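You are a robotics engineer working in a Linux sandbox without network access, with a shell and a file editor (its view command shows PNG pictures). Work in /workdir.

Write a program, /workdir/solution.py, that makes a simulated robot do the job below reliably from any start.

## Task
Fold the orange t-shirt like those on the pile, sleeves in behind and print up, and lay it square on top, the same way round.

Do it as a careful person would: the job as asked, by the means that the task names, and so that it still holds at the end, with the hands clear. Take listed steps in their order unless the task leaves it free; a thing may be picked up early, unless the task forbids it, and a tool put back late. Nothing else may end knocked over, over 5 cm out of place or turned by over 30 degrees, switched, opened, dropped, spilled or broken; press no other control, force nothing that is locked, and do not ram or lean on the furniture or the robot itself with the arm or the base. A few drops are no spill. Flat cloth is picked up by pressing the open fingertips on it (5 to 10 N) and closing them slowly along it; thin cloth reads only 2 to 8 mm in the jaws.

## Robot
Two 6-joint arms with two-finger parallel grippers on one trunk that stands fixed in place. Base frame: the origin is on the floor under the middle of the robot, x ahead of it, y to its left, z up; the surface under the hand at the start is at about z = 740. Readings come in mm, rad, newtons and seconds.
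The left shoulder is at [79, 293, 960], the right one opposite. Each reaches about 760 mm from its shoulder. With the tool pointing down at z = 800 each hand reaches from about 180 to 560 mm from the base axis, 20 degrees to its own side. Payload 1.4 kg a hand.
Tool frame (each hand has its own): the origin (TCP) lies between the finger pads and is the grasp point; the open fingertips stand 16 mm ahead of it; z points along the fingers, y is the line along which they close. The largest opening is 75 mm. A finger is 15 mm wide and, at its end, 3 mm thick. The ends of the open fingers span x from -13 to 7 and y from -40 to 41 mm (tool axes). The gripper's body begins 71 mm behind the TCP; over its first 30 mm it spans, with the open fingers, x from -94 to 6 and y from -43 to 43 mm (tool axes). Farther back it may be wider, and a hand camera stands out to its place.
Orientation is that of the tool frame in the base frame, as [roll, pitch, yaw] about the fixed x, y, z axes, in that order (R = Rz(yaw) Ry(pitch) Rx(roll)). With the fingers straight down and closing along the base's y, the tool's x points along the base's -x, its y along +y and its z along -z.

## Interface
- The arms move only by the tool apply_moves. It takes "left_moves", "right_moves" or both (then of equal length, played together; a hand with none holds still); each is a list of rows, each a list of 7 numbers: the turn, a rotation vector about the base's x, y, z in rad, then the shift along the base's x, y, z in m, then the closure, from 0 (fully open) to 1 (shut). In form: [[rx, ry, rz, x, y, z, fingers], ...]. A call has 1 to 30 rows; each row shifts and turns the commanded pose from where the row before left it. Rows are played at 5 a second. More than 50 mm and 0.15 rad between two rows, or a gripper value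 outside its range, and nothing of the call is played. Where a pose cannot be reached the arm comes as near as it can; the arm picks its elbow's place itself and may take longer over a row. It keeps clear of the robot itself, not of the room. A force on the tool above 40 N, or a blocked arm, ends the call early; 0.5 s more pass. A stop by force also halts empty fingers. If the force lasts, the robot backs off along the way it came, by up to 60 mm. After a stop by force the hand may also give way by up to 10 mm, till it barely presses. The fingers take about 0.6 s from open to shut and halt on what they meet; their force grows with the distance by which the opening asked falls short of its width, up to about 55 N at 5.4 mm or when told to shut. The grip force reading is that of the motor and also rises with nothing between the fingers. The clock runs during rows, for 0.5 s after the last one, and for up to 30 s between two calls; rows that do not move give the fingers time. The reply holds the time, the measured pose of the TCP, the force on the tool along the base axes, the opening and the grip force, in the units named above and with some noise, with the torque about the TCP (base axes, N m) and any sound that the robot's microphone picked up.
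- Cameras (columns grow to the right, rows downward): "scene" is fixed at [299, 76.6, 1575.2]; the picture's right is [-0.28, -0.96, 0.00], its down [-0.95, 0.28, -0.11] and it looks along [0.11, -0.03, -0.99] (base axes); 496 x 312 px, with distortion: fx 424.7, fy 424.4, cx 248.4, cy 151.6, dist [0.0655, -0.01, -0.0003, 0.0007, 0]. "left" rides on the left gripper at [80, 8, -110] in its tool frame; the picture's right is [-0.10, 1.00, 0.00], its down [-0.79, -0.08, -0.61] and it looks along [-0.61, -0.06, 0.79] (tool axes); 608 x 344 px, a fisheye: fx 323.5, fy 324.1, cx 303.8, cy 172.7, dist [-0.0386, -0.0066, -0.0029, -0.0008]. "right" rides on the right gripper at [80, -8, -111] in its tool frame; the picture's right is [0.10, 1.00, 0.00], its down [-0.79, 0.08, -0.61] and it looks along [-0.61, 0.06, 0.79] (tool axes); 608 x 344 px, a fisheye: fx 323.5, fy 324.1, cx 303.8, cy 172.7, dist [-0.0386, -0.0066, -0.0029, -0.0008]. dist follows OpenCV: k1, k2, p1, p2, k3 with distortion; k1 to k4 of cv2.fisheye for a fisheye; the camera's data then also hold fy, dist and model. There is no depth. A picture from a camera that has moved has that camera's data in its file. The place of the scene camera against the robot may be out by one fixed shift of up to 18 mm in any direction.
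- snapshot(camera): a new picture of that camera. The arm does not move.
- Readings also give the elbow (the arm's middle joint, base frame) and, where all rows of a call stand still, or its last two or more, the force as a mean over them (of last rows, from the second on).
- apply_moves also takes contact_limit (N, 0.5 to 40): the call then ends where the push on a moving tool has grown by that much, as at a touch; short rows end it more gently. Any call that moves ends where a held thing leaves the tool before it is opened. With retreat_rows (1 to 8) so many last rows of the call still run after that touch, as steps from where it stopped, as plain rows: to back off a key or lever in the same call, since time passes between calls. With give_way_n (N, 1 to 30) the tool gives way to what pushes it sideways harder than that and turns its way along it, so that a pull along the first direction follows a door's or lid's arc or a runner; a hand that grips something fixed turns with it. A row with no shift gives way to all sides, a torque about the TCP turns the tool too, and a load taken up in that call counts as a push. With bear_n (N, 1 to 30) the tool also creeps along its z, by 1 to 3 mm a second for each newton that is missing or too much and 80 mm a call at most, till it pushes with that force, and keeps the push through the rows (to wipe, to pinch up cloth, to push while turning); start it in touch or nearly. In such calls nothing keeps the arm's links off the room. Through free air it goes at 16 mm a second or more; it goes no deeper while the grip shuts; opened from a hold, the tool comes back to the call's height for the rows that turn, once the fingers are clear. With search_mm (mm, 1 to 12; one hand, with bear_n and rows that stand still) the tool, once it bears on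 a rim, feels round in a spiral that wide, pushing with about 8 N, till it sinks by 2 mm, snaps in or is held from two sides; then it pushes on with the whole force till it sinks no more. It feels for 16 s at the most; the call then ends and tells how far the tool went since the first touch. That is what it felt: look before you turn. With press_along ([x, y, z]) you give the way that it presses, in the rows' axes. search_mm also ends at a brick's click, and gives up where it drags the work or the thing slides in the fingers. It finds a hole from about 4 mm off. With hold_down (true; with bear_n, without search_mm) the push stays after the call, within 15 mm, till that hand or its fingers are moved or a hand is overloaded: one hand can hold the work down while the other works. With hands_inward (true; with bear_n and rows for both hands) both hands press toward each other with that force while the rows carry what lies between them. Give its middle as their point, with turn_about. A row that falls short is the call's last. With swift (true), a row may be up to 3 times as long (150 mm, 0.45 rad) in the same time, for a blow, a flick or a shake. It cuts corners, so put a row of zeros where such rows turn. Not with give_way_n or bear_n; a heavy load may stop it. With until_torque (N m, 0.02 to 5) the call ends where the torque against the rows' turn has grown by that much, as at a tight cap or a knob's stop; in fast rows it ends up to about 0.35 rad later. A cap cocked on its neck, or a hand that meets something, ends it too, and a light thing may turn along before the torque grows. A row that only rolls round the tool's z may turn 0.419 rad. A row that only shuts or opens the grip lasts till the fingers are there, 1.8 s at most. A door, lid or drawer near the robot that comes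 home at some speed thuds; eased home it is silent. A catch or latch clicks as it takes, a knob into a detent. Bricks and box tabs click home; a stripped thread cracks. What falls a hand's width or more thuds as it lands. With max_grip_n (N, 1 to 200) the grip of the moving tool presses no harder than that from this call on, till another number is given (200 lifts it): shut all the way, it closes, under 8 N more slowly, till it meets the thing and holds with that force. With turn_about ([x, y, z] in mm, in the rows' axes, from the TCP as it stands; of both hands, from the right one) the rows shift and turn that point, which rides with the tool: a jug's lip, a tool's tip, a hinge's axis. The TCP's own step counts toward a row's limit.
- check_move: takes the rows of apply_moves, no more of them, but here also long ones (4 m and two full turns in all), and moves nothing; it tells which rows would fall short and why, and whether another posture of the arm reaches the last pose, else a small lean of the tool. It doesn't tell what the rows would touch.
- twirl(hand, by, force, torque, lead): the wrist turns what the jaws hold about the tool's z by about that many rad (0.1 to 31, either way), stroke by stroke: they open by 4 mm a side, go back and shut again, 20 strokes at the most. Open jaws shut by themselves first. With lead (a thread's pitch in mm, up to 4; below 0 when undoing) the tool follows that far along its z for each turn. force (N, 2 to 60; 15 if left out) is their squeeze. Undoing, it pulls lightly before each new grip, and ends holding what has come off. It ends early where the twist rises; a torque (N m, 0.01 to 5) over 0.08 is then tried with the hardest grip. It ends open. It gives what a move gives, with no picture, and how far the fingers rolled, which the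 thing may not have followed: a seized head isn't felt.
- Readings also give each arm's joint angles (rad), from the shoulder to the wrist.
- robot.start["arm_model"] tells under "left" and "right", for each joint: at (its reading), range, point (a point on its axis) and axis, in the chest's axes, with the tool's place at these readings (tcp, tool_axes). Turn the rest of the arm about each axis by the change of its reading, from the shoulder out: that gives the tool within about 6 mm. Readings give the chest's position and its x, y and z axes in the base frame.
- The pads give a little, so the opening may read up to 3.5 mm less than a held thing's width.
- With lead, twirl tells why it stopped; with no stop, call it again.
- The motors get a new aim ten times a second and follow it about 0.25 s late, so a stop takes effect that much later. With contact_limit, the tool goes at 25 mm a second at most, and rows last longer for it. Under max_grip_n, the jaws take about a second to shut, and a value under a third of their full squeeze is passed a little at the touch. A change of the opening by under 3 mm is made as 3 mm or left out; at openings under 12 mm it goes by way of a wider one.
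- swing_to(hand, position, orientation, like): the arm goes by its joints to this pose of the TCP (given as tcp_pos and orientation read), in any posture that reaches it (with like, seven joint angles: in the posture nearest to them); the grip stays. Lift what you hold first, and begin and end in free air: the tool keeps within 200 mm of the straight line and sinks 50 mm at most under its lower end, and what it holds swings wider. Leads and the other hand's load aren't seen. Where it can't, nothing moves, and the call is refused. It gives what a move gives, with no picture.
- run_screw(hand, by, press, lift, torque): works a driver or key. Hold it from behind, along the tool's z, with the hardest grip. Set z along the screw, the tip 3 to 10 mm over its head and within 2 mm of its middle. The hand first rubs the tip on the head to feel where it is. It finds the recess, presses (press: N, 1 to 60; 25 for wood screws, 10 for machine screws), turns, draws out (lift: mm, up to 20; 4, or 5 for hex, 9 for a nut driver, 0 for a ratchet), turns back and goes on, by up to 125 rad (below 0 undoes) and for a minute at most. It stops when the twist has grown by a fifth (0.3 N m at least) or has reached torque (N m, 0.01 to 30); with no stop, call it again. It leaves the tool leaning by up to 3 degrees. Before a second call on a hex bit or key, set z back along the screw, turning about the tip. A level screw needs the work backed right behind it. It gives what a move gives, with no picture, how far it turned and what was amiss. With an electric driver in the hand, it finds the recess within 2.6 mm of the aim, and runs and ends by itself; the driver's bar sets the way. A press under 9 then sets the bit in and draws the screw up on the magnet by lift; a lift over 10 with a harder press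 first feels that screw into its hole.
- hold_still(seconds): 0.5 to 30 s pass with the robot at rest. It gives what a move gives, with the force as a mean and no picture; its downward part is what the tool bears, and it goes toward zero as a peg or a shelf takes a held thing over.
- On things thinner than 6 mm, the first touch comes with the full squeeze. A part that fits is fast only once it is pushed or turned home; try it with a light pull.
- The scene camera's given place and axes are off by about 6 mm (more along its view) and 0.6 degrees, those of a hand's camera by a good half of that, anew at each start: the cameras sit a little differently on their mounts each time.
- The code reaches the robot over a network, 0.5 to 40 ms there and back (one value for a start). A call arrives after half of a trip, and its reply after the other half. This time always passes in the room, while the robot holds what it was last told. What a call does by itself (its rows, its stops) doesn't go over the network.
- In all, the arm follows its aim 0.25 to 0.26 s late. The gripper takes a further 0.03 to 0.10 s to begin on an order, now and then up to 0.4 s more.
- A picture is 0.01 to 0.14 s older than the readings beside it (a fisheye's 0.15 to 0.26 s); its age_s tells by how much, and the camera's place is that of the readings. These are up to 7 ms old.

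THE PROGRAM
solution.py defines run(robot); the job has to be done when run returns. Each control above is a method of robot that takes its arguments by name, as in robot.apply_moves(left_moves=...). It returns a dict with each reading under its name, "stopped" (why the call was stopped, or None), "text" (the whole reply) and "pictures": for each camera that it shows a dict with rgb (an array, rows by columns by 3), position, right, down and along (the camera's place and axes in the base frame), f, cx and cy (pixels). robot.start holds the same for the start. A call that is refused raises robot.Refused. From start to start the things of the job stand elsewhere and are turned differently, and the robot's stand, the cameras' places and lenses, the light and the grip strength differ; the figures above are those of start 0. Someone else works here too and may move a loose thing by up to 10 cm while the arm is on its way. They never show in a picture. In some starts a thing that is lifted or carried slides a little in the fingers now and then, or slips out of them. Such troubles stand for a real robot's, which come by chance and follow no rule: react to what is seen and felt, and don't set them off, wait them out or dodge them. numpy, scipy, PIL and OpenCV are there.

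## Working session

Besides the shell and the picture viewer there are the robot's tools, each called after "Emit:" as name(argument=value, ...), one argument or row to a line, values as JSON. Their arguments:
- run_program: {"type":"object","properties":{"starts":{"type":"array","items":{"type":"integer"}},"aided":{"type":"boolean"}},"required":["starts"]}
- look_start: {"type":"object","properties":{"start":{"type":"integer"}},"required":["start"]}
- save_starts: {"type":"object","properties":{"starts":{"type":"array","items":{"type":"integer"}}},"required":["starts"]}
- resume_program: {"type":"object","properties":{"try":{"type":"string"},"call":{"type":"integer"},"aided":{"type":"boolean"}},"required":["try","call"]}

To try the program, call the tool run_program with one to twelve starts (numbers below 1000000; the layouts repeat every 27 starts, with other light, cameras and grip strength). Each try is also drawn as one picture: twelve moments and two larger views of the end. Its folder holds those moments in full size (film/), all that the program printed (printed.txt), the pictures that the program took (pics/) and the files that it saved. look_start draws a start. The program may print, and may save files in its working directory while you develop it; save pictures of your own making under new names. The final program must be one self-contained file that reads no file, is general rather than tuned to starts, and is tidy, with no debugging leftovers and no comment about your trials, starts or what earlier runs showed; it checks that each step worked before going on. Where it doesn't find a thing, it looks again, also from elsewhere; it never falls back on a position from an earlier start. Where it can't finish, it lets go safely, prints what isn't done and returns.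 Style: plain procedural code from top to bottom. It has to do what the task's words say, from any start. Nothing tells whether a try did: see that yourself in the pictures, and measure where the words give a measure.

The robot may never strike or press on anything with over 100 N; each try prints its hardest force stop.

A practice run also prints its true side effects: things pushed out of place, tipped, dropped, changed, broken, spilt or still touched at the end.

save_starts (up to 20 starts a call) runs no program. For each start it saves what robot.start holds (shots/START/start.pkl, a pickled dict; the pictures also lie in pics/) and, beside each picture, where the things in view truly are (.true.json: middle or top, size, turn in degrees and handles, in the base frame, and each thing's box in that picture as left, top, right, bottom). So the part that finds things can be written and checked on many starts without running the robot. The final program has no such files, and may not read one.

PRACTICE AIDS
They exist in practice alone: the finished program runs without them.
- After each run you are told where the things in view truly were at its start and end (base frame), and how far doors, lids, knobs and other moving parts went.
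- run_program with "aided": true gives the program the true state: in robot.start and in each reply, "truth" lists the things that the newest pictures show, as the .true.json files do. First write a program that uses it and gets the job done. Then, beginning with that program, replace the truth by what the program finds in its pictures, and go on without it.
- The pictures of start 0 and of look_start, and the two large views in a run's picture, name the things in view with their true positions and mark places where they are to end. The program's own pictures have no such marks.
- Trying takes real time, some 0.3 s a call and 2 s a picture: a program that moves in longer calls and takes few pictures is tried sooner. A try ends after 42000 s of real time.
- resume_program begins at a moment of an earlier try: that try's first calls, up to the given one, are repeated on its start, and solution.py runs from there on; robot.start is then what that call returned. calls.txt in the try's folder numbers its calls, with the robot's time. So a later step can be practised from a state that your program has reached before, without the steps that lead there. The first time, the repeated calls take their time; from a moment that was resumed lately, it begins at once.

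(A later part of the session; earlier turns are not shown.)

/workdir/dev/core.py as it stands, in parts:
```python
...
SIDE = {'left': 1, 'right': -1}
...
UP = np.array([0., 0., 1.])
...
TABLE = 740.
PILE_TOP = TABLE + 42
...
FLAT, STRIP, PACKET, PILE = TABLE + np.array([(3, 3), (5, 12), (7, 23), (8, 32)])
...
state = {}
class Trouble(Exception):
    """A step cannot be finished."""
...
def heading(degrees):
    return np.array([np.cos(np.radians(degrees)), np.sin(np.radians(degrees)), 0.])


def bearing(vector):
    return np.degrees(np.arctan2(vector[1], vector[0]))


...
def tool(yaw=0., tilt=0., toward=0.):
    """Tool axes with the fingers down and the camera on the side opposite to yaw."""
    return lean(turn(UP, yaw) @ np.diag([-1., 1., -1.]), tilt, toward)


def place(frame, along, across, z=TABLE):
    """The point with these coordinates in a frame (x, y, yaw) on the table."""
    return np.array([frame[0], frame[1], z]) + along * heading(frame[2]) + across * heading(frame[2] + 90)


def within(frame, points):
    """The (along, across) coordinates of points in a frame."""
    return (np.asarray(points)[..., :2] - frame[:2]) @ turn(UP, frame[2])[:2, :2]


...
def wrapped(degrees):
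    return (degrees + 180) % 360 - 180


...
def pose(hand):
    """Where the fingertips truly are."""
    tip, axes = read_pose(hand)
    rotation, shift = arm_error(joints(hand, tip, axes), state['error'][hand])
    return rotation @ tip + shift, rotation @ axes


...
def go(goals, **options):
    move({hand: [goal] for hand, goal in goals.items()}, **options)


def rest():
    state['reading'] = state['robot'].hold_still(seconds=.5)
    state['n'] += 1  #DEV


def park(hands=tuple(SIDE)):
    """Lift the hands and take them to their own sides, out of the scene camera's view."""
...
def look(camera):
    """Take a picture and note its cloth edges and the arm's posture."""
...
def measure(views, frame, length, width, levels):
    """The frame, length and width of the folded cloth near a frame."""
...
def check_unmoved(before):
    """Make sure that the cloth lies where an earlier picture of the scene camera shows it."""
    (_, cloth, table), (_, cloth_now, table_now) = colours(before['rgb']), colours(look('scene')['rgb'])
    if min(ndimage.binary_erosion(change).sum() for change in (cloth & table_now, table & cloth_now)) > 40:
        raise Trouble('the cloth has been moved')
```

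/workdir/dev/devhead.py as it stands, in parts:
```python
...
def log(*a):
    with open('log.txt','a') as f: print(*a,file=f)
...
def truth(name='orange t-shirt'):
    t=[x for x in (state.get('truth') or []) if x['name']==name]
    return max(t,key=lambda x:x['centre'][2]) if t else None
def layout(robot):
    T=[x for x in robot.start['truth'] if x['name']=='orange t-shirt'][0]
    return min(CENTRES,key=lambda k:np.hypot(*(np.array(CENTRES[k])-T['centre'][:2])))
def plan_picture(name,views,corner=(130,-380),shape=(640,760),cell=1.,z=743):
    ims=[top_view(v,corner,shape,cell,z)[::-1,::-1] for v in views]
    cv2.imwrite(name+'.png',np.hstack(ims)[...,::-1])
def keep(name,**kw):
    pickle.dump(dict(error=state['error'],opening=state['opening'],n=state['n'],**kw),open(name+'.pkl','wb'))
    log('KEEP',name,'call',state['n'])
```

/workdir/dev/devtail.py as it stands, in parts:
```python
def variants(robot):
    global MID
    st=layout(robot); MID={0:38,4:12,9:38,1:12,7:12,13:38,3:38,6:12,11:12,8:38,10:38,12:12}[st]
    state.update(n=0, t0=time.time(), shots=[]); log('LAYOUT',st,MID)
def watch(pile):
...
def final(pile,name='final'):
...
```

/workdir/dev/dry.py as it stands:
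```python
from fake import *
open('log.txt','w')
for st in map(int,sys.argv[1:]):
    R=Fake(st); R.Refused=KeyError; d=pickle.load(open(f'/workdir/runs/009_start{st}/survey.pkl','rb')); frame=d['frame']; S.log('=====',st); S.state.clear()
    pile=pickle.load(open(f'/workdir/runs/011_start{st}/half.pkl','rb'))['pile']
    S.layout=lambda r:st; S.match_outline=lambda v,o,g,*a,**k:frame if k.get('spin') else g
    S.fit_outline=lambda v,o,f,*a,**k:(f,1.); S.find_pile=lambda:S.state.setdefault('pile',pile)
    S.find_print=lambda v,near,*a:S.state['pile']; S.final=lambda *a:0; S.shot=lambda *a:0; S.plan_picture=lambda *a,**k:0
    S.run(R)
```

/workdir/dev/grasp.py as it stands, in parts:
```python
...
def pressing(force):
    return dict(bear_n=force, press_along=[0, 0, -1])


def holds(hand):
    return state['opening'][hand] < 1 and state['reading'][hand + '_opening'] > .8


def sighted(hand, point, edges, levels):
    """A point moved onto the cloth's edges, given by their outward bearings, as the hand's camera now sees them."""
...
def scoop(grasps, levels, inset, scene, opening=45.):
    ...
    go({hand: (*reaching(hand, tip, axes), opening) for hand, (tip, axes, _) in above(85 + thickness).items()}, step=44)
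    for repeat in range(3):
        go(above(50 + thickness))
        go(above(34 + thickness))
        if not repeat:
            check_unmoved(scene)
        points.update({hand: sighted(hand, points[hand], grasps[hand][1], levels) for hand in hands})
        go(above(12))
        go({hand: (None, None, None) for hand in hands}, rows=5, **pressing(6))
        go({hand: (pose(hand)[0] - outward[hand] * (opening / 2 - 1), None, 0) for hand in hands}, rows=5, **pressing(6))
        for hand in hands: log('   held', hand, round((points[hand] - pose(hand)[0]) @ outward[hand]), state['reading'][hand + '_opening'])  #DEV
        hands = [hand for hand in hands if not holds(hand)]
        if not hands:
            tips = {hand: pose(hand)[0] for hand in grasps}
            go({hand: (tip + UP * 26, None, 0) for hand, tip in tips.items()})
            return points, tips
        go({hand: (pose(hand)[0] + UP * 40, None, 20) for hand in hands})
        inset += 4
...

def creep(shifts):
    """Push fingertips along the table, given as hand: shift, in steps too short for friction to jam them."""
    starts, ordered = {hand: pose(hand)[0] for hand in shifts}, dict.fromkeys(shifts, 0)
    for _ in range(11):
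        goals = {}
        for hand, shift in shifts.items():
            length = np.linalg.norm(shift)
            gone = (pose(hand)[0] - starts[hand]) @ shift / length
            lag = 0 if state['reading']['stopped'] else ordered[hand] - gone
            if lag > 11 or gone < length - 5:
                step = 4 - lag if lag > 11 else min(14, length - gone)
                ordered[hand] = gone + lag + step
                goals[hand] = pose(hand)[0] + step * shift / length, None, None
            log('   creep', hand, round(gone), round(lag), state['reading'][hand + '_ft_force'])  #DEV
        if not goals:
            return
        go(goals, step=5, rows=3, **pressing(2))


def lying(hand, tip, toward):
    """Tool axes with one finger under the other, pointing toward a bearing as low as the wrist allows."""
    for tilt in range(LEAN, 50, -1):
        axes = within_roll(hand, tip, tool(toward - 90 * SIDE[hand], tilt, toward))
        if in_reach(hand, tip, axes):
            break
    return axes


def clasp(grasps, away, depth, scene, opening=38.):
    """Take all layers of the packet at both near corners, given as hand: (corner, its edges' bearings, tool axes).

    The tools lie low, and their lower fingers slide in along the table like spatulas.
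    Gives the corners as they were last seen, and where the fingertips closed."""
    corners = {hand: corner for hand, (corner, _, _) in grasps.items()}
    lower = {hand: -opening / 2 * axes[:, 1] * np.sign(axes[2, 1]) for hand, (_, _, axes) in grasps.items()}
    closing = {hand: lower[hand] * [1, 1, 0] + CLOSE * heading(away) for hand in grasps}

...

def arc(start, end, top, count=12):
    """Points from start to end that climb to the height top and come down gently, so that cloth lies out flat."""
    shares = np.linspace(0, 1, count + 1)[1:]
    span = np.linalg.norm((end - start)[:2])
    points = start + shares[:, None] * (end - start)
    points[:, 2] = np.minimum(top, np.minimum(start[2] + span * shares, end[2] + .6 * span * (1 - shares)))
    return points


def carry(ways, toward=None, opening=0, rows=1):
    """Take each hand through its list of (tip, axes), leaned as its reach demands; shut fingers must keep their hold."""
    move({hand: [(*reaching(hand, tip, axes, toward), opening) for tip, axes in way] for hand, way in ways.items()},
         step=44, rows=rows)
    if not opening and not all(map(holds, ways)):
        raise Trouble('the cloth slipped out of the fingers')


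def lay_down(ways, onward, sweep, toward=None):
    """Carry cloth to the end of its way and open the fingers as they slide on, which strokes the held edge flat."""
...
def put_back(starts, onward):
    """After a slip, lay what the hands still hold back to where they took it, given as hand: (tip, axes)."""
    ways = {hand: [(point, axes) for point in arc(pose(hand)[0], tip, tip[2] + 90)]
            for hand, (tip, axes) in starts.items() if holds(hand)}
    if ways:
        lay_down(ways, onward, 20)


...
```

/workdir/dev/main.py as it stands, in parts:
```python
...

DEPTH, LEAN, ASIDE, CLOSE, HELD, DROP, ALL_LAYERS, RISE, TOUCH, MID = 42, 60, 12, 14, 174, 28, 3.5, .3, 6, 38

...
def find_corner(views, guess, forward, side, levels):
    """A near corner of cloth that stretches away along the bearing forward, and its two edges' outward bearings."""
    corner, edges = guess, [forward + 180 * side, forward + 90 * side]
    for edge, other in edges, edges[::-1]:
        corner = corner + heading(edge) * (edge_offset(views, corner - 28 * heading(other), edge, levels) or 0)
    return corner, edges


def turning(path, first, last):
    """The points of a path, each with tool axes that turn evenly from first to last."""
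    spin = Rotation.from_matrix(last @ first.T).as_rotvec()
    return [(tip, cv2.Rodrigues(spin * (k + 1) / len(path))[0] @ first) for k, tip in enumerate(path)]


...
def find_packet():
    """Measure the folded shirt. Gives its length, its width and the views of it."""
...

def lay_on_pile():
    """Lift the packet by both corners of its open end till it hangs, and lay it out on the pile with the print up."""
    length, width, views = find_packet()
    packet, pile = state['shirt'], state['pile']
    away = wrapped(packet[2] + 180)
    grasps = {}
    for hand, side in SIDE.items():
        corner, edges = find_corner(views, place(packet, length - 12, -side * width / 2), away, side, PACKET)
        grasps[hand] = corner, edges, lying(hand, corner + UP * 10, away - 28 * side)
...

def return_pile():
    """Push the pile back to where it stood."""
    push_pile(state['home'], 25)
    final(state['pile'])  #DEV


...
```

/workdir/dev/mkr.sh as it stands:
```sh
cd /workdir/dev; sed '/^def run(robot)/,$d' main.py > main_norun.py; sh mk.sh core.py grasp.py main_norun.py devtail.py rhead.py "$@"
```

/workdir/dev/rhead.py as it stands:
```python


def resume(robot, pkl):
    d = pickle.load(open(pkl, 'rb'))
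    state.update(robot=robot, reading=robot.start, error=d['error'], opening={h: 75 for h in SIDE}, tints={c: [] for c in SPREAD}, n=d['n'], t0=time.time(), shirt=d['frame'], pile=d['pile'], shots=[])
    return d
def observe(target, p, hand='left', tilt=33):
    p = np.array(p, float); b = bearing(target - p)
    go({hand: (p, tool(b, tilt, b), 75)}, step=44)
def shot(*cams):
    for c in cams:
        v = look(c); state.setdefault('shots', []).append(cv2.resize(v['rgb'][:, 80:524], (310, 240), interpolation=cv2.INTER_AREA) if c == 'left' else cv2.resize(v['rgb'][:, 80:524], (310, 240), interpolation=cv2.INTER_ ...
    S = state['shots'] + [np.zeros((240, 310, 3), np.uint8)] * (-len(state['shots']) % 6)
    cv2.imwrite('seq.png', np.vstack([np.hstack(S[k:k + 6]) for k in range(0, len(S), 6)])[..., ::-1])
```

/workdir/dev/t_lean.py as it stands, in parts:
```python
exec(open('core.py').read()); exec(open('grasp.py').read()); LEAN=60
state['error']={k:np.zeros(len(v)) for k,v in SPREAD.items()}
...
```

```bash
cd /workdir/dev; mkdir -p old39; cp core.py grasp.py main.py devtail.py old39/
python3 - <<'EOF'
import re
g=open('grasp.py').read()
g=g.replace('''def holds(hand):''','''def touch_down(hands, force):
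    """Lower the fingertips till they bear on what lies under them."""
    for _ in range(3):
        heights = {hand: pose(hand)[0][2] for hand in hands}
        go(dict.fromkeys(hands, (None, None, None)), rows=5, **pressing(force))
        if all(heights[hand] - pose(hand)[0][2] < 3 for hand in hands):
            return


def holds(hand):''')
g=g.replace('''        go({hand: (None, None, None) for hand in hands}, rows=5, **pressing(6))
        go({hand: (pose(hand)[0] - outward''','''        touch_down(hands, 6)
        go({hand: (pose(hand)[0] - outward''')
a=g.index('def creep('); b=g.index('def lying(')
g=g[:a]+'''def creep(goals):
    """Push fingertips along the table to their goals, in steps too short for friction to jam them."""
    starts, ordered = {hand: pose(hand)[0] for hand in goals}, dict.fromkeys(goals, 0)
    for _ in range(11):
        steps = {}
        for hand, goal in goals.items():
            tip, forward = pose(hand)[0], heading(bearing(goal - starts[hand]))
            gone, ahead = (tip - starts[hand]) @ forward, (goal - tip) * [1, 1, 0]
            lag = 0 if state['reading']['stopped'] else ordered[hand] - gone
            if lag > 11 or ahead @ forward > 5:
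                step = (4 - lag) * forward if lag > 11 else ahead * min(1, 14 / np.linalg.norm(ahead))
                ordered[hand] = gone + lag + step @ forward
                steps[hand] = tip + step, None, None
            log('   creep', hand, round(gone), round(lag), state['reading'][hand + '_ft_force'])  #DEV
        if not steps:
            return
        go(steps, step=5, rows=3, **pressing(2))


'''+g[b:]
a=g.index('def clasp('); b=g.index('def arc(')
g=g[:a]+'''def clasp(grasps, away, scene, opening=38.):
    """Take all layers of the packet at both near corners, given as hand: (corner, its edges' bearings, tool axes).

    The tools lie low, and their lower fingers slide in along the table like spatulas.
    Gives the corners as they were last seen, and where the fingertips closed."""
    corners = {hand: corner for hand, (corner, _, _) in grasps.items()}
    lower = {hand: -opening / 2 * axes[:, 1] * np.sign(axes[2, 1]) for hand, (_, _, axes) in grasps.items()}
    closing = {hand: lower[hand] * [1, 1, 0] + CLOSE * heading(away) for hand in grasps}

    def lower_finger_at(hand, depth, inset, height):
        return corners[hand] + depth * heading(away) - inset * heading(grasps[hand][1][1]) + UP * height - lower[hand]

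    def above(height):
        return {hand: (lower_finger_at(hand, -18, ASIDE, height), axes, opening) for hand, (_, _, axes) in grasps.items()}

    for height in 100, 64, 48:
        go(above(height), step=44)
    check_unmoved(scene)
    corners.update({hand: sighted(hand, corner, edges, PACKET) for hand, (corner, edges, _) in grasps.items()})
    go(above(16), step=12)
    goals = {hand: lower_finger_at(hand, DEPTH, INSIDE, 0) for hand in SIDE}
    for repeat in range(3):
        touch_down(goals, TOUCH)
        shot(*SIDE)  #DEV
        creep(goals)
        shot(*SIDE)  #DEV
        go({hand: (pose(hand)[0] + closing[hand], None, 0) for hand in goals}, rows=5, **pressing(4))
        if any(state['reading'][hand + '_opening'] > 14 for hand in goals):
            go({hand: (None, None, 0) for hand in goals}, rows=4)
        shot(*SIDE)  #DEV
        for hand in SIDE: log('   held', hand, within(np.r_[corners[hand][:2], away], pose(hand)[0]).round(), state['reading'][hand + '_opening'])  #DEV
        thin = [hand for hand in SIDE if state['reading'][hand + '_opening'] < ALL_LAYERS]
        if not thin or repeat == 2:
            break
        go({hand: (pose(hand)[0] - closing[hand] / 2 + UP * 12, None, opening) for hand in thin}, rows=5)
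        goals = {hand: pose(hand)[0] + 14 * heading(away - 50 * SIDE[hand]) for hand in thin}
    if not all(map(holds, SIDE)):
        raise Trouble('the cloth could not be picked up')
    return corners, {hand: pose(hand)[0] for hand in SIDE}


'''+g[b:]
open('grasp.py','w').write(g)

m=open('main.py').read()
m=m.replace("DEPTH, LEAN, ASIDE, CLOSE, HELD, DROP, ALL_LAYERS, RISE, TOUCH, MID = 42, 60, 12, 14, 174, 28, 3.5, .3, 6, 38",
 "DEPTH, LEAN, ASIDE, INSIDE, CLOSE, HELD, DROP, ALL_LAYERS, RISE, TOUCH, BIAS = 42, 60, 15, 27, 14, 174, 28, 3.5, .3, 6, 6")
a=m.index('def lay_on_pile('); b=m.index('def return_pile(')
m=m[:a]+'''def laying_ways(frame, pinches, level):
    """The hands' ways that lift the packet till it hangs, carry it over a frame and lay it out there, fold edge first.

    The pinches tell where each hand holds it, as (along from the fold edge, across)."""
    ways, back = {}, -60 * heading(bearing(pose('left')[0] - pose('right')[0]) - 90)
    for hand, (along, across) in pinches.items():
        tip, axes = pose(hand)
        inward = frame[2] - 90 * SIDE[hand]
        upright, hanging = tool(inward, 26, inward), place(frame, -42, across, level + along + 44)
        lifted = np.r_[(tip + back)[:2], hanging[2]]
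        ways[hand] = turning(np.linspace(tip, lifted, 13)[1:], axes, upright)
        ways[hand] += [(point, upright) for point in np.linspace(lifted, hanging, 13)[1:]]
        ways[hand] += [(place(frame, at, across, level + height), upright) for at, height in
                       ((-42, along + 16), (along / 2 - 12, along / 2 + 25), (along - 35, DROP + 6),
                        (along - 24, DROP), (along - 12, DROP), (along, DROP))]
    return ways


def lay_on_pile():
    """Lift the packet by both corners of its open end till it hangs, and lay it out on the pile with the print up.

    It is first laid out on the bare table and not let go, where its edges show how it sits in the fingers."""
    length, width, views = find_packet()
    packet, pile = state['shirt'], state['pile']
    away = wrapped(packet[2] + 180)
    grasps = {}
    for hand, side in SIDE.items():
        corner, edges = find_corner(views, place(packet, length - 12, -side * width / 2), away, side, PACKET)
        grasps[hand] = corner, edges, lying(hand, corner + UP * 10, away - 28 * side)
    corners, tips = clasp(grasps, away, views[-1])

    starts = {hand: (tips[hand] + UP * 14, pose(hand)[1]) for hand in SIDE}
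    trial = np.r_[(sum(tips.values()) / 2 - (HELD + 35) * heading(away))[:2], away]
    pinches = {hand: (HELD - .7 * ((tips[hand] - corners[hand]) @ heading(away) - 60), within(trial, tips[hand])[1])
               for hand in SIDE}
    log('pinch', trial, {h: np.round(p) for h, p in pinches.items()})  #DEV
    try:
        ways = laying_ways(trial, pinches, TABLE)
        for hand, way in ways.items():
            way.append((way[-1][0] + 25 * heading(away), way[-1][1]))
        for part in slice(4), slice(4, 12), slice(12, 24), slice(24, -3), slice(-3, None):
            carry({hand: way[part] for hand, way in ways.items()})
            if part.stop in (4, 24): rest(); shot(*SIDE)  #DEV
        rest()
        scene = look('scene')
        plan_picture('trial', [scene], corner=place(trial, 130, 0)[:2] - 200, shape=(400, 400), z=752); log('TRIAL', truth()); shot(*SIDE)  #DEV
        seen, _, _ = measure([scene], np.r_[place(trial, 25, 0)[:2], away], length, width, PACKET)
        for hand in SIDE:
            nominal = np.array(pinches[hand])
            pinches[hand] = nominal + np.clip(within(seen, pose(hand)[0]) + [BIAS, 0] - nominal, -30, 30)
            log('pinch', hand, nominal.round(), pose(hand)[0].round(), within(seen, pose(hand)[0]).round())  #DEV
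        keep('trial', frame=seen, pile=pile, home=state['home'], pinches=pinches)  #DEV
        ways = laying_ways(pile, pinches, PILE_TOP)
        for part in slice(12), slice(12, 24):
            carry({hand: way[part] for hand, way in ways.items()})
    except Trouble:
        put_back(starts, -heading(away))
        raise
    rest()
    shot('left', 'right', 'scene'); log(truth()); log('TOP', truth('folded orange t-shirt'))  #DEV
    keep('hang', frame=packet, pile=pile, home=state['home'], ways=ways)  #DEV
    lay_down({hand: way[24:] for hand, way in ways.items()}, heading(pile[2]) + RISE * UP, 45)
    state['laid'] = True
    park()
    final(pile, 'laid')  #DEV


'''+m[b:]
open('main.py','w').write(m)
d=open('devtail.py').read()
d=d.replace('''    global MID
    st=layout(robot); MID={0:38,4:12,9:38,1:12,7:12,13:38,3:38,6:12,11:12,8:38,10:38,12:12}[st]
    state.update(n=0, t0=time.time(), shots=[]); log('LAYOUT',st,MID)''','''    st=layout(robot)
    state.update(n=0, t0=time.time(), shots=[]); log('LAYOUT',st)''')
open('devtail.py','w').write(d)
EOF
sh mk.sh core.py grasp.py main.py devtail.py rhead.py; python3 dry.py 0 3 6 13; grep -n '??\|TROUBLE\|=====' /workdir/tmp/dry/log.txt | head -40; grep -n -A32 'STEP laying' /workdir/tmp/dry/log.txt | head -0; awk '/STEP laying/{f=1} /STEP putting/{f=0} f' /workdir/tmp/dry/log.txt | grep -v creep | head -50
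```

```text
The shirt lies folded on the pile.
The shirt lies folded on the pile.
The shirt lies folded on the pile.
The shirt lies folded on the pile.
1:===== 0
370:===== 3
739:===== 6
1142:===== 13
1231:   ?? limit left [196. -55. 836.] q6 84 span 352
1232:   ?? limit left [189. -96. 828.] q6 90 span 372
1235:   ?? limit left [189. -96. 794.] q6 90 span 365
1238:   ?? limit left [189. -96. 778.] q6 90 span 363
1249:   ?? limit left [189. -96. 752.] q6 90 span 361
1252:   ?? limit left [189. -96. 752.] q6 90 span 361
1253:   ?? limit left [189. -96. 752.] q6 90 span 361
1254:   ?? limit left [189. -96. 752.] q6 90 span 361
1255:   ?? limit left [189. -96. 752.] q6 90 span 361
1256:   ?? limit left [189. -96. 752.] q6 90 span 361
1259:   ?? limit left [189. -96. 745.] q6 90 span 361
1260:   ?? limit left [189. -96. 745.] q6 90 span 361
1261:   ?? limit left [189. -96. 745.] q6 90 span 361
1262:   ?? limit left [189. -96. 745.] q6 90 span 361
1263:   ?? limit left [189. -96. 745.] q6 90 span 361
1266:   ?? limit left [ 192. -100.  745.] q6 90 span 365
1267:   ?? limit left [ 194. -103.  745.] q6 90 span 369
1268:   ?? limit left [ 196. -107.  745.] q6 90 span 374
1269:   ?? limit left [ 199. -110.  745.] q6 90 span 378
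STEP laying the shirt on the pile
 c121 look_at t=146/6 |l [578 360 956] e=[0 0 0] re=0 tilt=18 op=75
   !! 
 c124 park t=151/6 |l [280 440 930] e=[0 0 0] re=0 tilt=0 op=75
   !! 
None
MEASURE [ 719.1  255.9 -171. ] 229 189
KEEP turned call 125
 c126 clasp t=157/6 |l [484 295 856] e=[0 0 0] re=0 tilt=60 op=38 |r [507 146 856] e=[0 0 0] re=0 tilt=60 op=38
   !! 
 c127 clasp t=158/6 |l [484 295 820] e=[0 0 0] re=0 tilt=60 op=38 |r [507 146 820] e=[0 0 0] re=0 tilt=60 op=38
   !! 
 c128 clasp t=158/6 |l [484 295 804] e=[0 0 0] re=0 tilt=60 op=38 |r [507 146 804] e=[0 0 0] re=0 tilt=60 op=38
   !! 
   offset left None
   offset left None
   offset left None
   offset left None
   offset right None
   offset right None
   offset right None
   offset right None
 c132 clasp t=160/6 |l [484 295 772] e=[0 0 0] re=0 tilt=60 op=38 |r [507 146 772] e=[0 0 0] re=0 tilt=60 op=38
   !! 
 c133 touch_down t=161/6 |l [484 295 745] e=[  0   0 -27] re=0 tilt=60 op=38 |r [507 146 745] e=[  0   0 -27] re=0 tilt=60 op=38
   !! 
 c134 touch_down t=163/6 |l [484 295 745] e=[0 0 0] re=0 tilt=60 op=38 |r [507 146 745] e=[0 0 0] re=0 tilt=60 op=38
   !! 
   !! 
   !! 
   !! 
   !! 
   !! 
 c140 clasp t=170/6 |l [550 297 745] e=[0 0 0] re=0 tilt=60 op=3 |r [571 164 745] e=[0 0 0] re=0 tilt=60 op=3
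   !! 
   held left [ 56. -27.] 3
   held right [56. 27.] 3
 c141 clasp t=171/6 |l [547 295 757] e=[0 0 0] re=0 tilt=60 op=38 |r [568 166 757] e=[0 0 0] re=0 tilt=60 op=38
   !! 
 c142 touch_down t=173/6 |l [547 295 745] e=[  0   0 -12] re=0 tilt=60 op=38 |r [568 166 745] e=[  0   0 -12] re=0 tilt=60 op=38
   !! 
 c143 touch_down t=174/6 |l [547 295 745] e=[0 0 0] re=0 tilt=60 op=38 |r [568 166 745] e=[0 0 0] re=0 tilt=60 op=38
   !! 
   !! 
 c145 clasp t=177/6 |l [563 291 745] e=[0 0 0] re=0 tilt=60 op=3 |r [581 174 745] e=[0 0 0] re=0 tilt=60 op=3
   !! 
   held left [ 68. -35.] 3
   held right [68. 35.] 3
 c146 clasp t=178/6 |l [560 288 757] e=[0 0 0] re=0 tilt=60 op=38 |r [578 176 757] e=[0 0 0] re=0 tilt=60 op=38
   !! 
```

```bash
cd /workdir/dev; awk '/STEP laying/{f=1} /STEP putting/{f=0} f' /workdir/tmp/dry/log.txt | grep -v 'creep\|!! $\|clasp\|touch_down\|offset\|held' | head -30
```

```text
STEP laying the shirt on the pile
 c121 look_at t=146/6 |l [578 360 956] e=[0 0 0] re=0 tilt=18 op=75
 c124 park t=151/6 |l [280 440 930] e=[0 0 0] re=0 tilt=0 op=75
None
MEASURE [ 719.1  255.9 -171. ] 229 189
KEEP turned call 125
pinch [377.  201.7   9. ] {'left': array([160.,  51.]), 'right': array([160., -51.])}
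 c151 lay_on_pile t=185/6 |l [556 281 811] e=[0 0 0] re=0 tilt=43 op=3 |r [572 181 811] e=[0 0 0] re=0 tilt=50 op=3
 c153 lay_on_pile t=187/7 |l [516 275 944] e=[0 0 0] re=0 tilt=26 op=3 |r [532 175 944] e=[0 0 0] re=0 tilt=55 op=3
 c154 lay_on_pile t=190/7 |l [328 245 944] e=[0 0 0] re=0 tilt=26 op=3 |r [343 145 944] e=[0 0 0] re=0 tilt=29 op=3
 c156 lay_on_pile t=192/8 |l [504 273 768] e=[0 0 0] re=0 tilt=26 op=3 |r [519 173 768] e=[0 0 0] re=0 tilt=45 op=3
 c157 lay_on_pile t=193/8 |l [552 281 768] e=[0 0 0] re=0 tilt=26 op=3 |r [568 181 768] e=[0 0 0] re=0 tilt=55 op=3
TRIAL None
MEASURE [401.7 205.6   9. ] 229 189
pinch left [160.  51.] [552. 281. 768.] [160.  51.]
pinch right [160. -51.] [568. 181. 768.] [160. -51.]
KEEP trial call 159
 c160 lay_on_pile t=196/9 |l [493 271 992] e=[0 0 0] re=0 tilt=27 op=3 |r [509 171 992] e=[0 0 0] re=0 tilt=55 op=3
 c161 lay_on_pile t=199/9 |l [ 245 -108  992] e=[0 0 0] re=0 tilt=26 op=3 |r [ 271 -205  992] e=[0 0 0] re=0 tilt=26 op=3
None
TOP None
KEEP hang call 162
 c163 lay_down t=201/9 |l [423 -60 810] e=[0 0 0] re=0 tilt=26 op=3 |r [ 449 -158  810] e=[0 0 0] re=0 tilt=26 op=3
 c164 lay_down t=202/9 |l [446 -54 810] e=[0 0 0] re=0 tilt=26 op=3 |r [ 472 -151  810] e=[0 0 0] re=0 tilt=26 op=3
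None
TOP None
 c165 lay_down t=204/9 |l [489 -42 824] e=[0 0 0] re=0 tilt=26 op=28 |r [ 515 -140  824] e=[0 0 0] re=0 tilt=26 op=28
 c166 lay_down t=204/9 |l [484 -43 897] e=[0 0 0] re=0 tilt=28 op=28 |r [ 511 -141  897] e=[0 0 0] re=0 tilt=26 op=28
 c167 park t=209/9 |l [280 440 930] e=[0 0 0] re=0 tilt=0 op=75 |r [ 280 -440  930] e=[0 0 0] re=0 tilt=0 op=75
STEP laying the shirt on the pile
```

```bash
cd /workdir/dev; sed -i 's/(HELD + 35)/(HELD + 70)/' main.py; cat hem.py; ls /workdir/runs | tail -50 | tr '\n' ' '; python3 hem.py 039 297 298 300 301 303 304 305 306 307 308 309 310
```

```text
import sys,re,ast,glob,numpy as np
np.set_printoptions(precision=0,suppress=True,linewidth=200)
run=sys.argv[1]
for st in sys.argv[2:]:
    L=open(glob.glob(f'/workdir/runs/{run}_start{st}*')[0]+'/log.txt').read().split('\n'); print('==',st,[l for l in L if l.startswith('LAYOUT')])
    for k,l in enumerate(L):
        if l.startswith('MEASURE') and L[k-1].startswith('{'):
            T=ast.literal_eval(L[k-1]); m=[float(x) for x in re.findall(r'-?\d+\.?\d*',l)]
            a=np.radians(m[2]); R=np.array([[np.cos(a),-np.sin(a)],[np.sin(a),np.cos(a)]]); w=lambda p:((np.array(p)[...,:2]-m[:2])@R).round().astype(int).tolist()
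            print('  ',np.array(m),'hem',w(T['own_corners'][:2]),'slv',w(T['own_corners'][2:]),'neck',w(T['neck']),'out',w(T['corners']))
035_start201 035_start202 036_start216 036_start217 036_start219 036_start220 036_start222 036_start223 036_start224 036_start225 036_start226 036_start227 036_start228 036_start229 037_start243 037_start244 037_start246 037_start247 037_start249 037_start250 037_start251 037_start252 037_start253 037_start254 037_start255 037_start256 038_start270 038_start271 038_start273 038_start274 038_start276 038_start277 038_start278 038_start279 038_start280 038_start281 038_start282 038_start283 039_start297 039_start298 039_start300 039_start301 039_start303 039_start304 039_start305 039_start306 039_start307 039_start308 039_start309 039_start310 == 297 ['LAYOUT 0 38']
   [442. -16.   8. 218. 192.] hem [[196, -59], [178, 71]] slv [[133, -33], [146, 34]] neck [229, -5] out [[10, 97], [13, -93], [218, -96], [225, 87]]
   [464. 272. -82. 227. 186.] hem [[193, -50], [177, 71]] slv [[125, -29], [141, 36]] neck [226, -3] out [[12, -92], [216, -94], [220, 90], [6, 95]]
   [ 698.  297. -158.  225.  192.] hem [[187, -43], [173, 69]] slv [[117, -29], [136, 37]] neck [220, -2] out [[210, -94], [216, 89], [-1, 97], [5, -92]]
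   [ 704.  287. -160.  225.  192.] hem [[188, -44], [176, 75]] slv [[119, -28], [136, 37]] neck [221, -4] out [[210, -95], [212, 95], [-1, 96], [6, -91]]
   [ 702.  284. -160.  223.  189.] hem [[185, -45], [173, 73]] slv [[116, -30], [133, 35]] neck [218, -5] out [[208, -96], [209, 94], [-4, 94], [3, -93]]
== 298 ['LAYOUT 1 12']
   [418. -25.   2. 215. 210.] hem [[187, -64], [184, 80]] slv [[155, -34], [123, 17]] neck [235, 12] out [[9, 107], [17, -93], [224, -88], [229, 104]]
   [479. 280. -87. 225. 196.] hem [[182, -67], [178, 71]] slv [[146, -39], [115, 10]] neck [230, 7] out [[9, -95], [216, -92], [223, 98], [3, 100]]
   [ 724.  261. -172.  234.  195.] hem [[180, -67], [177, 65]] slv [[141, -43], [113, 7]] neck [227, 2] out [[215, -95], [221, 93], [2, 96], [6, -100]]
   [ 723.  259. -172.  234.  195.] hem [[179, -69], [175, 63]] slv [[140, -45], [112, 5]] neck [226, 1] out [[214, -97], [220, 91], [1, 94], [5, -102]]
== 300 ['LAYOUT 3 38']
   [439. -26.  -8. 214. 205.] hem [[190, -78], [185, 64]] slv [[144, -47], [144, 35]] neck [231, -9] out [[15, -104], [224, -101], [221, 91], [10, 86]]
   [450. 268. -85. 221. 197.] hem [[184, -64], [179, 71]] slv [[133, -34], [137, 44]] neck [224, 1] out [[6, -94], [217, -91], [211, 100], [3, 95]]
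   [ 720.  277. -168.  231.  201.] hem [[184, -62], [179, 68]] slv [[130, -38], [138, 38]] neck [224, -4] out [[218, -95], [212, 95], [3, 87], [6, -100]]
   [ 719.  273. -168.  230.  200.] hem [[183, -66], [178, 64]] slv [[129, -42], [137, 34]] neck [223, -8] out [[217, -99], [211, 91], [2, 83], [5, -104]]
== 301 ['LAYOUT 4 12']
   [410.  59.  -1. 216. 200.] hem [[185, -63], [173, 76]] slv [[138, -39], [138, 25]] neck [224, 3] out [[-3, 98], [5, -92], [212, -94], [219, 95]]
   [477. 277. -86. 227. 187.] hem [[187, -65], [180, 67]] slv [[140, -43], [142, 21]] neck [229, -3] out [[7, -97], [220, -94], [222, 89], [3, 91]]
   [ 727.  265. -171.  230.  191.] hem [[186, -61], [183, 70]] slv [[139, -40], [144, 24]] neck [230, 0] out [[222, -92], [220, 97], [5, 95], [9, -94]]
   [ 726.  261. -171.  229.  190.] hem [[186, -63], [182, 68]] slv [[138, -43], [143, 21]] neck [229, -2] out [[222, -94], [218, 95], [3, 92], [9, -97]]
== 303 ['LAYOUT 6 12']
   [446.  30.  10. 217. 187.] hem [[173, -48], [171, 71]] slv [[135, -39], [130, 25]] neck [212, 10] out [[-10, 100], [-3, -87], [207, -81], [205, 102]]
   [493.  55. 100. 217. 186.] hem [[190, -46], [187, 70]] slv [[151, -36], [145, 25]] neck [228, 9] out [[222, 101], [8, 101], [12, -85], [222, -81]]
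   [713. 250. 193. 225. 186.] hem [[194, -66], [191, 50]] slv [[156, -57], [149, 3]] neck [232, -10] out [[227, -103], [224, 80], [12, 80], [16, -107]]
   [712. 251. 193. 224. 185.] hem [[193, -65], [190, 51]] slv [[155, -56], [148, 4]] neck [231, -9] out [[226, -102], [223, 81], [11, 81], [15, -106]]
== 304 ['LAYOUT 7 12']
   [448.  19.  -7. 216. 188.] hem [[185, -50], [158, 78]] slv [[144, -43], [137, 28]] neck [225, 4] out [[6, -90], [218, -87], [218, 91], [4, 96]]
   [492. 286. -94. 221. 181.] hem [[186, -55], [160, 71]] slv [[144, -49], [136, 21]] neck [228, -1] out [[221, -93], [218, 86], [4, 86], [9, -99]]
   [ 716.  269. -169.  228.  185.] hem [[186, -53], [164, 69]] slv [[142, -47], [136, 21]] neck [229, -2] out [[220, -92], [221, 88], [6, 92], [8, -95]]
   [ 716.  267. -169.  230.  184.] hem [[185, -55], [163, 67]] slv [[142, -49], [136, 20]] neck [228, -3] out [[220, -93], [220, 86], [5, 89], [7, -98]]
== 305 ['LAYOUT 8 38']
   [425.  39.  -6. 209. 197.] hem [[185, -59], [159, 67]] slv [[134, -42], [135, 22]] neck [219, 2] out [[8, -88], [205, -98], [215, 94], [3, 97]]
   [465. 272. -84. 219. 188.] hem [[188, -51], [166, 65]] slv [[138, -39], [141, 23]] neck [227, 2] out [[15, -92], [215, -98], [220, 94], [7, 96]]
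   [ 722.  258. -175.  229.  190.] hem [[187, -45], [166, 69]] slv [[136, -36], [139, 28]] neck [226, 7] out [[215, -91], [219, 99], [5, 98], [15, -90]]
   [ 722.  256. -175.  228.  189.] hem [[186, -46], [165, 67]] slv [[136, -38], [138, 26]] neck [225, 6] out [[214, -93], [218, 98], [4, 96], [15, -91]]
== 306 ['LAYOUT 9 38']
   [457. -20.  17. 210. 201.] hem [[190, -68], [200, 58]] slv [[142, -39], [133, 25]] neck [222, 2] out [[9, 102], [10, -88], [208, -97], [213, 101]]
   [496.  45. 100. 213. 194.] hem [[186, -78], [195, 49]] slv [[140, -45], [126, 20]] neck [216, -9] out [[208, 90], [4, 90], [4, -98], [202, -109]]
   [715. 239. 191. 216. 195.] hem [[177, -80], [188, 47]] slv [[133, -46], [117, 20]] neck [207, -10] out [[192, -110], [202, 89], [-2, 91], [-6, -96]]
   [714. 240. 191. 216. 195.] hem [[176, -79], [187, 47]] slv [[132, -46], [117, 20]] neck [207, -10] out [[191, -110], [202, 89], [-3, 92], [-7, -95]]
== 307 ['LAYOUT 10 38']
   [458. -16.  19. 213. 203.] hem [[183, -76], [192, 67]] slv [[146, -37], [141, 31]] neck [227, -1] out [[9, 101], [5, -87], [212, -102], [220, 100]]
   [504.  48. 104. 219. 198.] hem [[180, -84], [184, 59]] slv [[143, -43], [134, 20]] neck [220, -11] out [[213, 91], [3, 90], [-1, -96], [206, -111]]
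   [718. 236. 190. 220. 201.] hem [[173, -84], [175, 59]] slv [[136, -44], [124, 21]] neck [211, -10] out [[197, -110], [205, 90], [-4, 91], [-9, -93]]
   [717. 236. 190. 219. 200.] hem [[172, -84], [174, 59]] slv [[135, -44], [123, 20]] neck [210, -11] out [[196, -111], [204, 90], [-5, 91], [-10, -93]]
== 308 ['LAYOUT 11 12']
   [434. 134.  -8. 209. 196.] hem [[201, -55], [180, 75]] slv [[121, -33], [139, 29]] neck [219, 1] out [[9, -91], [205, -98], [214, 92], [0, 98]]
   [479. 274. -87. 216. 192.] hem [[199, -56], [179, 69]] slv [[116, -35], [137, 26]] neck [217, -3] out [[5, -93], [202, -100], [212, 90], [-2, 95]]
   [ 715.  251. -174.  219.  198.] hem [[197, -59], [177, 65]] slv [[116, -38], [134, 21]] neck [216, -5] out [[201, -102], [206, 91], [-4, 92], [4, -98]]
   [ 714.  248. -175.  217.  198.] hem [[196, -60], [175, 63]] slv [[114, -40], [132, 19]] neck [214, -7] out [[200, -104], [204, 90], [-6, 89], [3, -100]]
== 309 ['LAYOUT 12 12']
   [446.  46. -10. 211. 197.] hem [[188, -65], [176, 66]] slv [[136, -31], [144, 36]] neck [226, 1] out [[7, -89], [212, -96], [217, 99], [5, 101]]
   [476. 276. -90. 220. 191.] hem [[188, -59], [177, 63]] slv [[136, -33], [144, 36]] neck [227, 2] out [[8, -91], [215, -95], [218, 99], [6, 97]]
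   [ 720.  266. -172.  230.  189.] hem [[185, -57], [175, 66]] slv [[132, -31], [141, 38]] neck [224, 3] out [[216, -89], [213, 101], [2, 100], [5, -89]]
   [ 719.  263. -172.  228.  189.] hem [[183, -60], [173, 63]] slv [[130, -34], [139, 35]] neck [223, 0] out [[214, -92], [212, 98], [0, 96], [3, -93]]
== 310 ['LAYOUT 13 38']
   [ 407. -125.   12.  201.  206.] hem [[192, -77], [204, 51]] slv [[140, -49], [129, 26]] neck [223, -10] out [[13, 84], [17, -103], [214, -109], [211, 91]]
   [502.  59. 100. 207. 196.] hem [[182, -75], [194, 48]] slv [[127, -50], [119, 24]] neck [209, -14] out [[201, 87], [3, 85], [1, -98], [195, -112]]
   [708. 234. 187. 212. 197.] hem [[177, -75], [184, 53]] slv [[121, -48], [107, 28]] neck [200, -10] out [[186, -108], [191, 90], [-7, 90], [-7, -95]]
   [706. 235. 187. 212. 196.] hem [[176, -74], [182, 53]] slv [[119, -48], [106, 29]] neck [199, -9] out [[185, -107], [189, 91], [-8, 90], [-8, -95]]
```

```bash
cd /workdir/dev; cat > hem2.py <<'EOF'
import sys,re,ast,glob,numpy as np
np.set_printoptions(precision=0,suppress=True,linewidth=200)
rows=[]
for D in sorted(sum((glob.glob(f'/workdir/runs/{r}_start*') for r in sys.argv[1:]),[])):
    X=open(D+'/log.txt').read()
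    if 'STEP turning' not in X or X.count('STEP folding the shirt in half')>1: continue
    H=X.split('STEP folding the shirt in half')[1].split('STEP turning')[0]
    m=np.array(re.findall(r'-?\d+\.?\d*',re.search('MEASURE.*',H)[0]),float)
    h=np.array(re.findall(r'-?\d+\.?\d*',re.search('hem .*',H)[0]),float)
    a=np.radians(m[2]); R=np.array([[np.cos(a),-np.sin(a)],[np.sin(a),np.cos(a)]]); w=lambda p:((np.array(p)[...,:2]-m[:2])@R)
    pre=X.split('STEP folding the shirt in half')[0]; T0=[ast.literal_eval(l) for l in pre.split('\n') if l.startswith('{')][-1]
    T=[ast.literal_eval(l) for l in X.split('STEP turning')[1].split('\n') if l.startswith('{')][0]
    held={k:int(v) for k,v in re.findall(r'held (\w+) (-?\d+)',H)}
    o0=w(T0['own_corners'][:2]); o1=w(T['own_corners'][:2]); out=w(T['corners']); out=out[np.argsort(out[:,0])]
    near=out[:2][np.argsort(out[:2,1])]; far=out[2:][np.argsort(out[2:,1])]
    print(D[-12:],re.search('LAYOUT (\d+)',X)[1].rjust(2),m[:3],'hem0 R,L',o0[:,0],'tips R,L',h[[3,1]],'held',held['right'],held['left'],'pull',round(h[5]),'| hem1',o1[:,0],'L-R',round(o1[1,0]-o1[0,0]),'near',near[:,0],'far',far[:,0],'short',far[:,0]-o1[:,0])
    rows.append([o1[1,0]-o1[0,0],(far[:,0]-o1[:,0])@[-1,1],m[2],m[1],(h[1]-o0[1,0])-(h[3]-o0[0,0]),held['left']-held['right'],h[1]-h[3],o0[1,0]-o0[0,0]])
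rows=np.array(rows); np.set_printoptions(precision=2); print('hemL-R, shortL-R, yaw, y, truegripL-R, heldL-R, tipsL-R, hem0L-R'); print(np.corrcoef(rows.T)[:2]); print(rows.mean(0),rows.std(0))
EOF
python3 hem2.py 037 038 039
```

```text
037_start243  0 [300. -19.   6.] hem0 R,L [7. 2.] tips R,L [9. 7.] held 25 24 pull 65 | hem1 [332. 330.] L-R -2 near [154. 151.] far [361. 363.] short [30. 33.]
037_start244  1 [229. -23.   1.] hem0 R,L [-3.  3.] tips R,L [12. 10.] held 26 27 pull 2 | hem1 [394. 393.] L-R -1 near [211. 217.] far [413. 424.] short [18. 30.]
037_start246  3 [246. -16.  -7.] hem0 R,L [5. 4.] tips R,L [11. 10.] held 28 25 pull 13 | hem1 [387. 383.] L-R -4 near [207. 205.] far [418. 417.] short [30. 34.]
037_start247  4 [211.  68.  -1.] hem0 R,L [-0.  6.] tips R,L [6. 6.] held 26 25 pull 0 | hem1 [398. 377.] L-R -22 near [211. 204.] far [416. 417.] short [17. 40.]
037_start249  6 [247.   7.   8.] hem0 R,L [14.  7.] tips R,L [16. 14.] held 27 27 pull 17 | hem1 [372. 369.] L-R -3 near [206. 195.] far [414. 407.] short [42. 38.]
037_start250  7 [298.  52.  -6.] hem0 R,L [13. 12.] tips R,L [13. 11.] held 28 25 pull 68 | hem1 [323. 307.] L-R -16 near [151. 143.] far [362. 359.] short [40. 52.]
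037_start251  8 [219.  82.  -9.] hem0 R,L [ 5. 10.] tips R,L [-2.  4.] held 28 24 pull 0 | hem1 [414. 397.] L-R -16 near [220. 213.] far [418. 417.] short [ 4. 19.]
037_start252  9 [274. -65.  18.] hem0 R,L [3. 1.] tips R,L [11.  0.] held 25 28 pull 20 | hem1 [381. 385.] L-R 4 near [192. 197.] far [396. 408.] short [15. 22.]
037_start253 10 [295. -61.  17.] hem0 R,L [8. 8.] tips R,L [8. 5.] held 27 28 pull 44 | hem1 [355. 360.] L-R 5 near [172. 181.] far [375. 384.] short [20. 24.]
037_start254 11 [237. 171. -10.] hem0 R,L [-0. -0.] tips R,L [ 6. 10.] held 27 26 pull 0 | hem1 [417. 385.] L-R -32 near [235. 204.] far [430. 413.] short [13. 28.]
037_start255 12 [276.  83. -10.] hem0 R,L [ 2. 12.] tips R,L [4. 7.] held 29 25 pull 33 | hem1 [364. 338.] L-R -25 near [189. 180.] far [392. 397.] short [29. 59.]
037_start256 13 [ 216. -179.   13.] hem0 R,L [6. 6.] tips R,L [13. -2.] held 28 29 pull 0 | hem1 [404. 416.] L-R 12 near [215. 231.] far [411. 431.] short [ 8. 15.]
038_start270  0 [299. -39.   6.] hem0 R,L [-2. 12.] tips R,L [ 5. 11.] held 27 26 pull 66 | hem1 [318. 327.] L-R 9 near [161. 149.] far [356. 361.] short [38. 35.]
038_start271  1 [223. -26.   2.] hem0 R,L [ 6. 13.] tips R,L [13. 10.] held 27 27 pull 0 | hem1 [400. 402.] L-R 1 near [222. 221.] far [416. 426.] short [16. 24.]
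038_start273  3 [248. -19.  -7.] hem0 R,L [1. 6.] tips R,L [14. 13.] held 27 26 pull 18 | hem1 [378. 368.] L-R -11 near [201. 195.] far [403. 407.] short [25. 39.]
038_start274  4 [209.  64.  -2.] hem0 R,L [ 4. 10.] tips R,L [7. 5.] held 25 25 pull 0 | hem1 [409. 391.] L-R -19 near [232. 212.] far [421. 419.] short [12. 28.]
038_start276  6 [260.  16.   6.] hem0 R,L [ -1. -17.] tips R,L [8. 6.] held 27 24 pull 23 | hem1 [360. 359.] L-R -1 near [190. 169.] far [394. 380.] short [34. 20.]
038_start277  7 [300.  40.  -5.] hem0 R,L [ 1. 12.] tips R,L [14. 10.] held 28 23 pull 73 | hem1 [331. 315.] L-R -17 near [146. 142.] far [353. 352.] short [22. 37.]
038_start278  8 [216.  67.  -8.] hem0 R,L [ 4. 16.] tips R,L [-1.  4.] held 27 24 pull 0 | hem1 [403. 386.] L-R -17 near [227. 218.] far [417. 427.] short [13. 40.]
038_start279  9 [276. -61.  17.] hem0 R,L [-2. -2.] tips R,L [10.  1.] held 25 27 pull 25 | hem1 [356. 347.] L-R -9 near [182. 173.] far [384. 387.] short [28. 40.]
038_start280 10 [295. -57.  16.] hem0 R,L [11.  6.] tips R,L [10.  4.] held 26 27 pull 45 | hem1 [348. 347.] L-R -1 near [173. 169.] far [379. 381.] short [31. 34.]
038_start281 11 [223. 171. -10.] hem0 R,L [10.  6.] tips R,L [3. 6.] held 28 24 pull 0 | hem1 [427. 407.] L-R -20 near [232. 227.] far [435. 422.] short [ 8. 14.]
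038_start282 12 [275.  90. -11.] hem0 R,L [1. 9.] tips R,L [8. 9.] held 30 25 pull 35 | hem1 [386. 352.] L-R -34 near [197. 177.] far [395. 391.] short [ 9. 39.]
038_start283 13 [ 226. -186.   14.] hem0 R,L [-7.  1.] tips R,L [ 2. -7.] held 26 28 pull 0 | hem1 [413. 413.] L-R 0 near [215. 216.] far [421. 425.] short [ 8. 12.]
039_start297  0 [296. -28.   7.] hem0 R,L [ 6. 17.] tips R,L [ 7. 12.] held 25 27 pull 65 | hem1 [344. 322.] L-R -22 near [162. 153.] far [367. 368.] short [23. 46.]
039_start298  1 [222. -22.   2.] hem0 R,L [ 9. 11.] tips R,L [9. 7.] held 24 25 pull 0 | hem1 [384. 379.] L-R -4 near [213. 205.] far [420. 425.] short [36. 46.]
039_start300  3 [246.  -9.  -7.] hem0 R,L [7. 9.] tips R,L [8. 8.] held 26 25 pull 9 | hem1 [384. 379.] L-R -5 near [209. 204.] far [417. 415.] short [33. 36.]
039_start301  4 [214.  72.  -2.] hem0 R,L [1. 1.] tips R,L [3. 4.] held 26 26 pull 0 | hem1 [383. 368.] L-R -15 near [202. 192.] far [410. 414.] short [27. 46.]
039_start303  6 [258.   9.   7.] hem0 R,L [-5. -6.] tips R,L [12. 12.] held 26 25 pull 26 | hem1 [364. 357.] L-R -7 near [189. 175.] far [399. 389.] short [35. 32.]
039_start304  7 [297.  35.  -7.] hem0 R,L [ 1. 13.] tips R,L [9. 7.] held 27 23 pull 63 | hem1 [336. 311.] L-R -25 near [158. 157.] far [370. 371.] short [34. 60.]
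039_start305  8 [227.  80.  -9.] hem0 R,L [1. 7.] tips R,L [ 2. -1.] held 29 23 pull 0 | hem1 [390. 358.] L-R -32 near [215. 200.] far [412. 413.] short [22. 55.]
039_start306  9 [268. -68.  16.] hem0 R,L [10.  6.] tips R,L [9. 3.] held 25 27 pull 16 | hem1 [385. 394.] L-R 8 near [206. 202.] far [404. 406.] short [19. 13.]
039_start307 10 [294. -60.  17.] hem0 R,L [7. 8.] tips R,L [7. 2.] held 26 26 pull 40 | hem1 [356. 359.] L-R 3 near [179. 174.] far [386. 386.] short [30. 27.]
039_start308 11 [232. 172.  -9.] hem0 R,L [5. 8.] tips R,L [3. 6.] held 28 25 pull 0 | hem1 [407. 383.] L-R -24 near [216. 203.] far [412. 418.] short [ 5. 35.]
039_start309 12 [275.  92. -12.] hem0 R,L [7. 8.] tips R,L [5. 7.] held 30 26 pull 32 | hem1 [367. 349.] L-R -17 near [187. 178.] far [392. 390.] short [26. 41.]
039_start310 13 [ 205. -182.   13.] hem0 R,L [14. 12.] tips R,L [ 9. -0.] held 26 30 pull 0 | hem1 [400. 415.] L-R 15 near [223. 225.] far [420. 423.] short [20.  8.]
hemL-R, shortL-R, yaw, y, truegripL-R, heldL-R, tipsL-R, hem0L-R
[[ 1.   -0.83  0.77 -0.83 -0.08  0.69 -0.6  -0.37]
 [-0.83  1.   -0.63  0.58 -0.33 -0.51  0.39  0.64]]
[-9.5  10.56  1.46  7.01 -4.2  -1.06 -1.69  2.51] [12.93 11.94 10.01 87.47  6.52  2.49  4.8   6.26]/workdir/dev/hem2.py:16: SyntaxWarning: invalid escape sequence '\d'
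  print(D[-12:],re.search('LAYOUT (\d+)',X)[1].rjust(2),m[:3],'hem0 R,L',o0[:,0],'tips R,L',h[[3,1]],'held',held['right'],held['left'],'pull',round(h[5]),'| hem1',o1[:,0],'L-R',round(o1[1,0]-o1[0,0]),'near',near[:,0],'far',far[:,0],'short',far[:,0]-o1[:,0])
```

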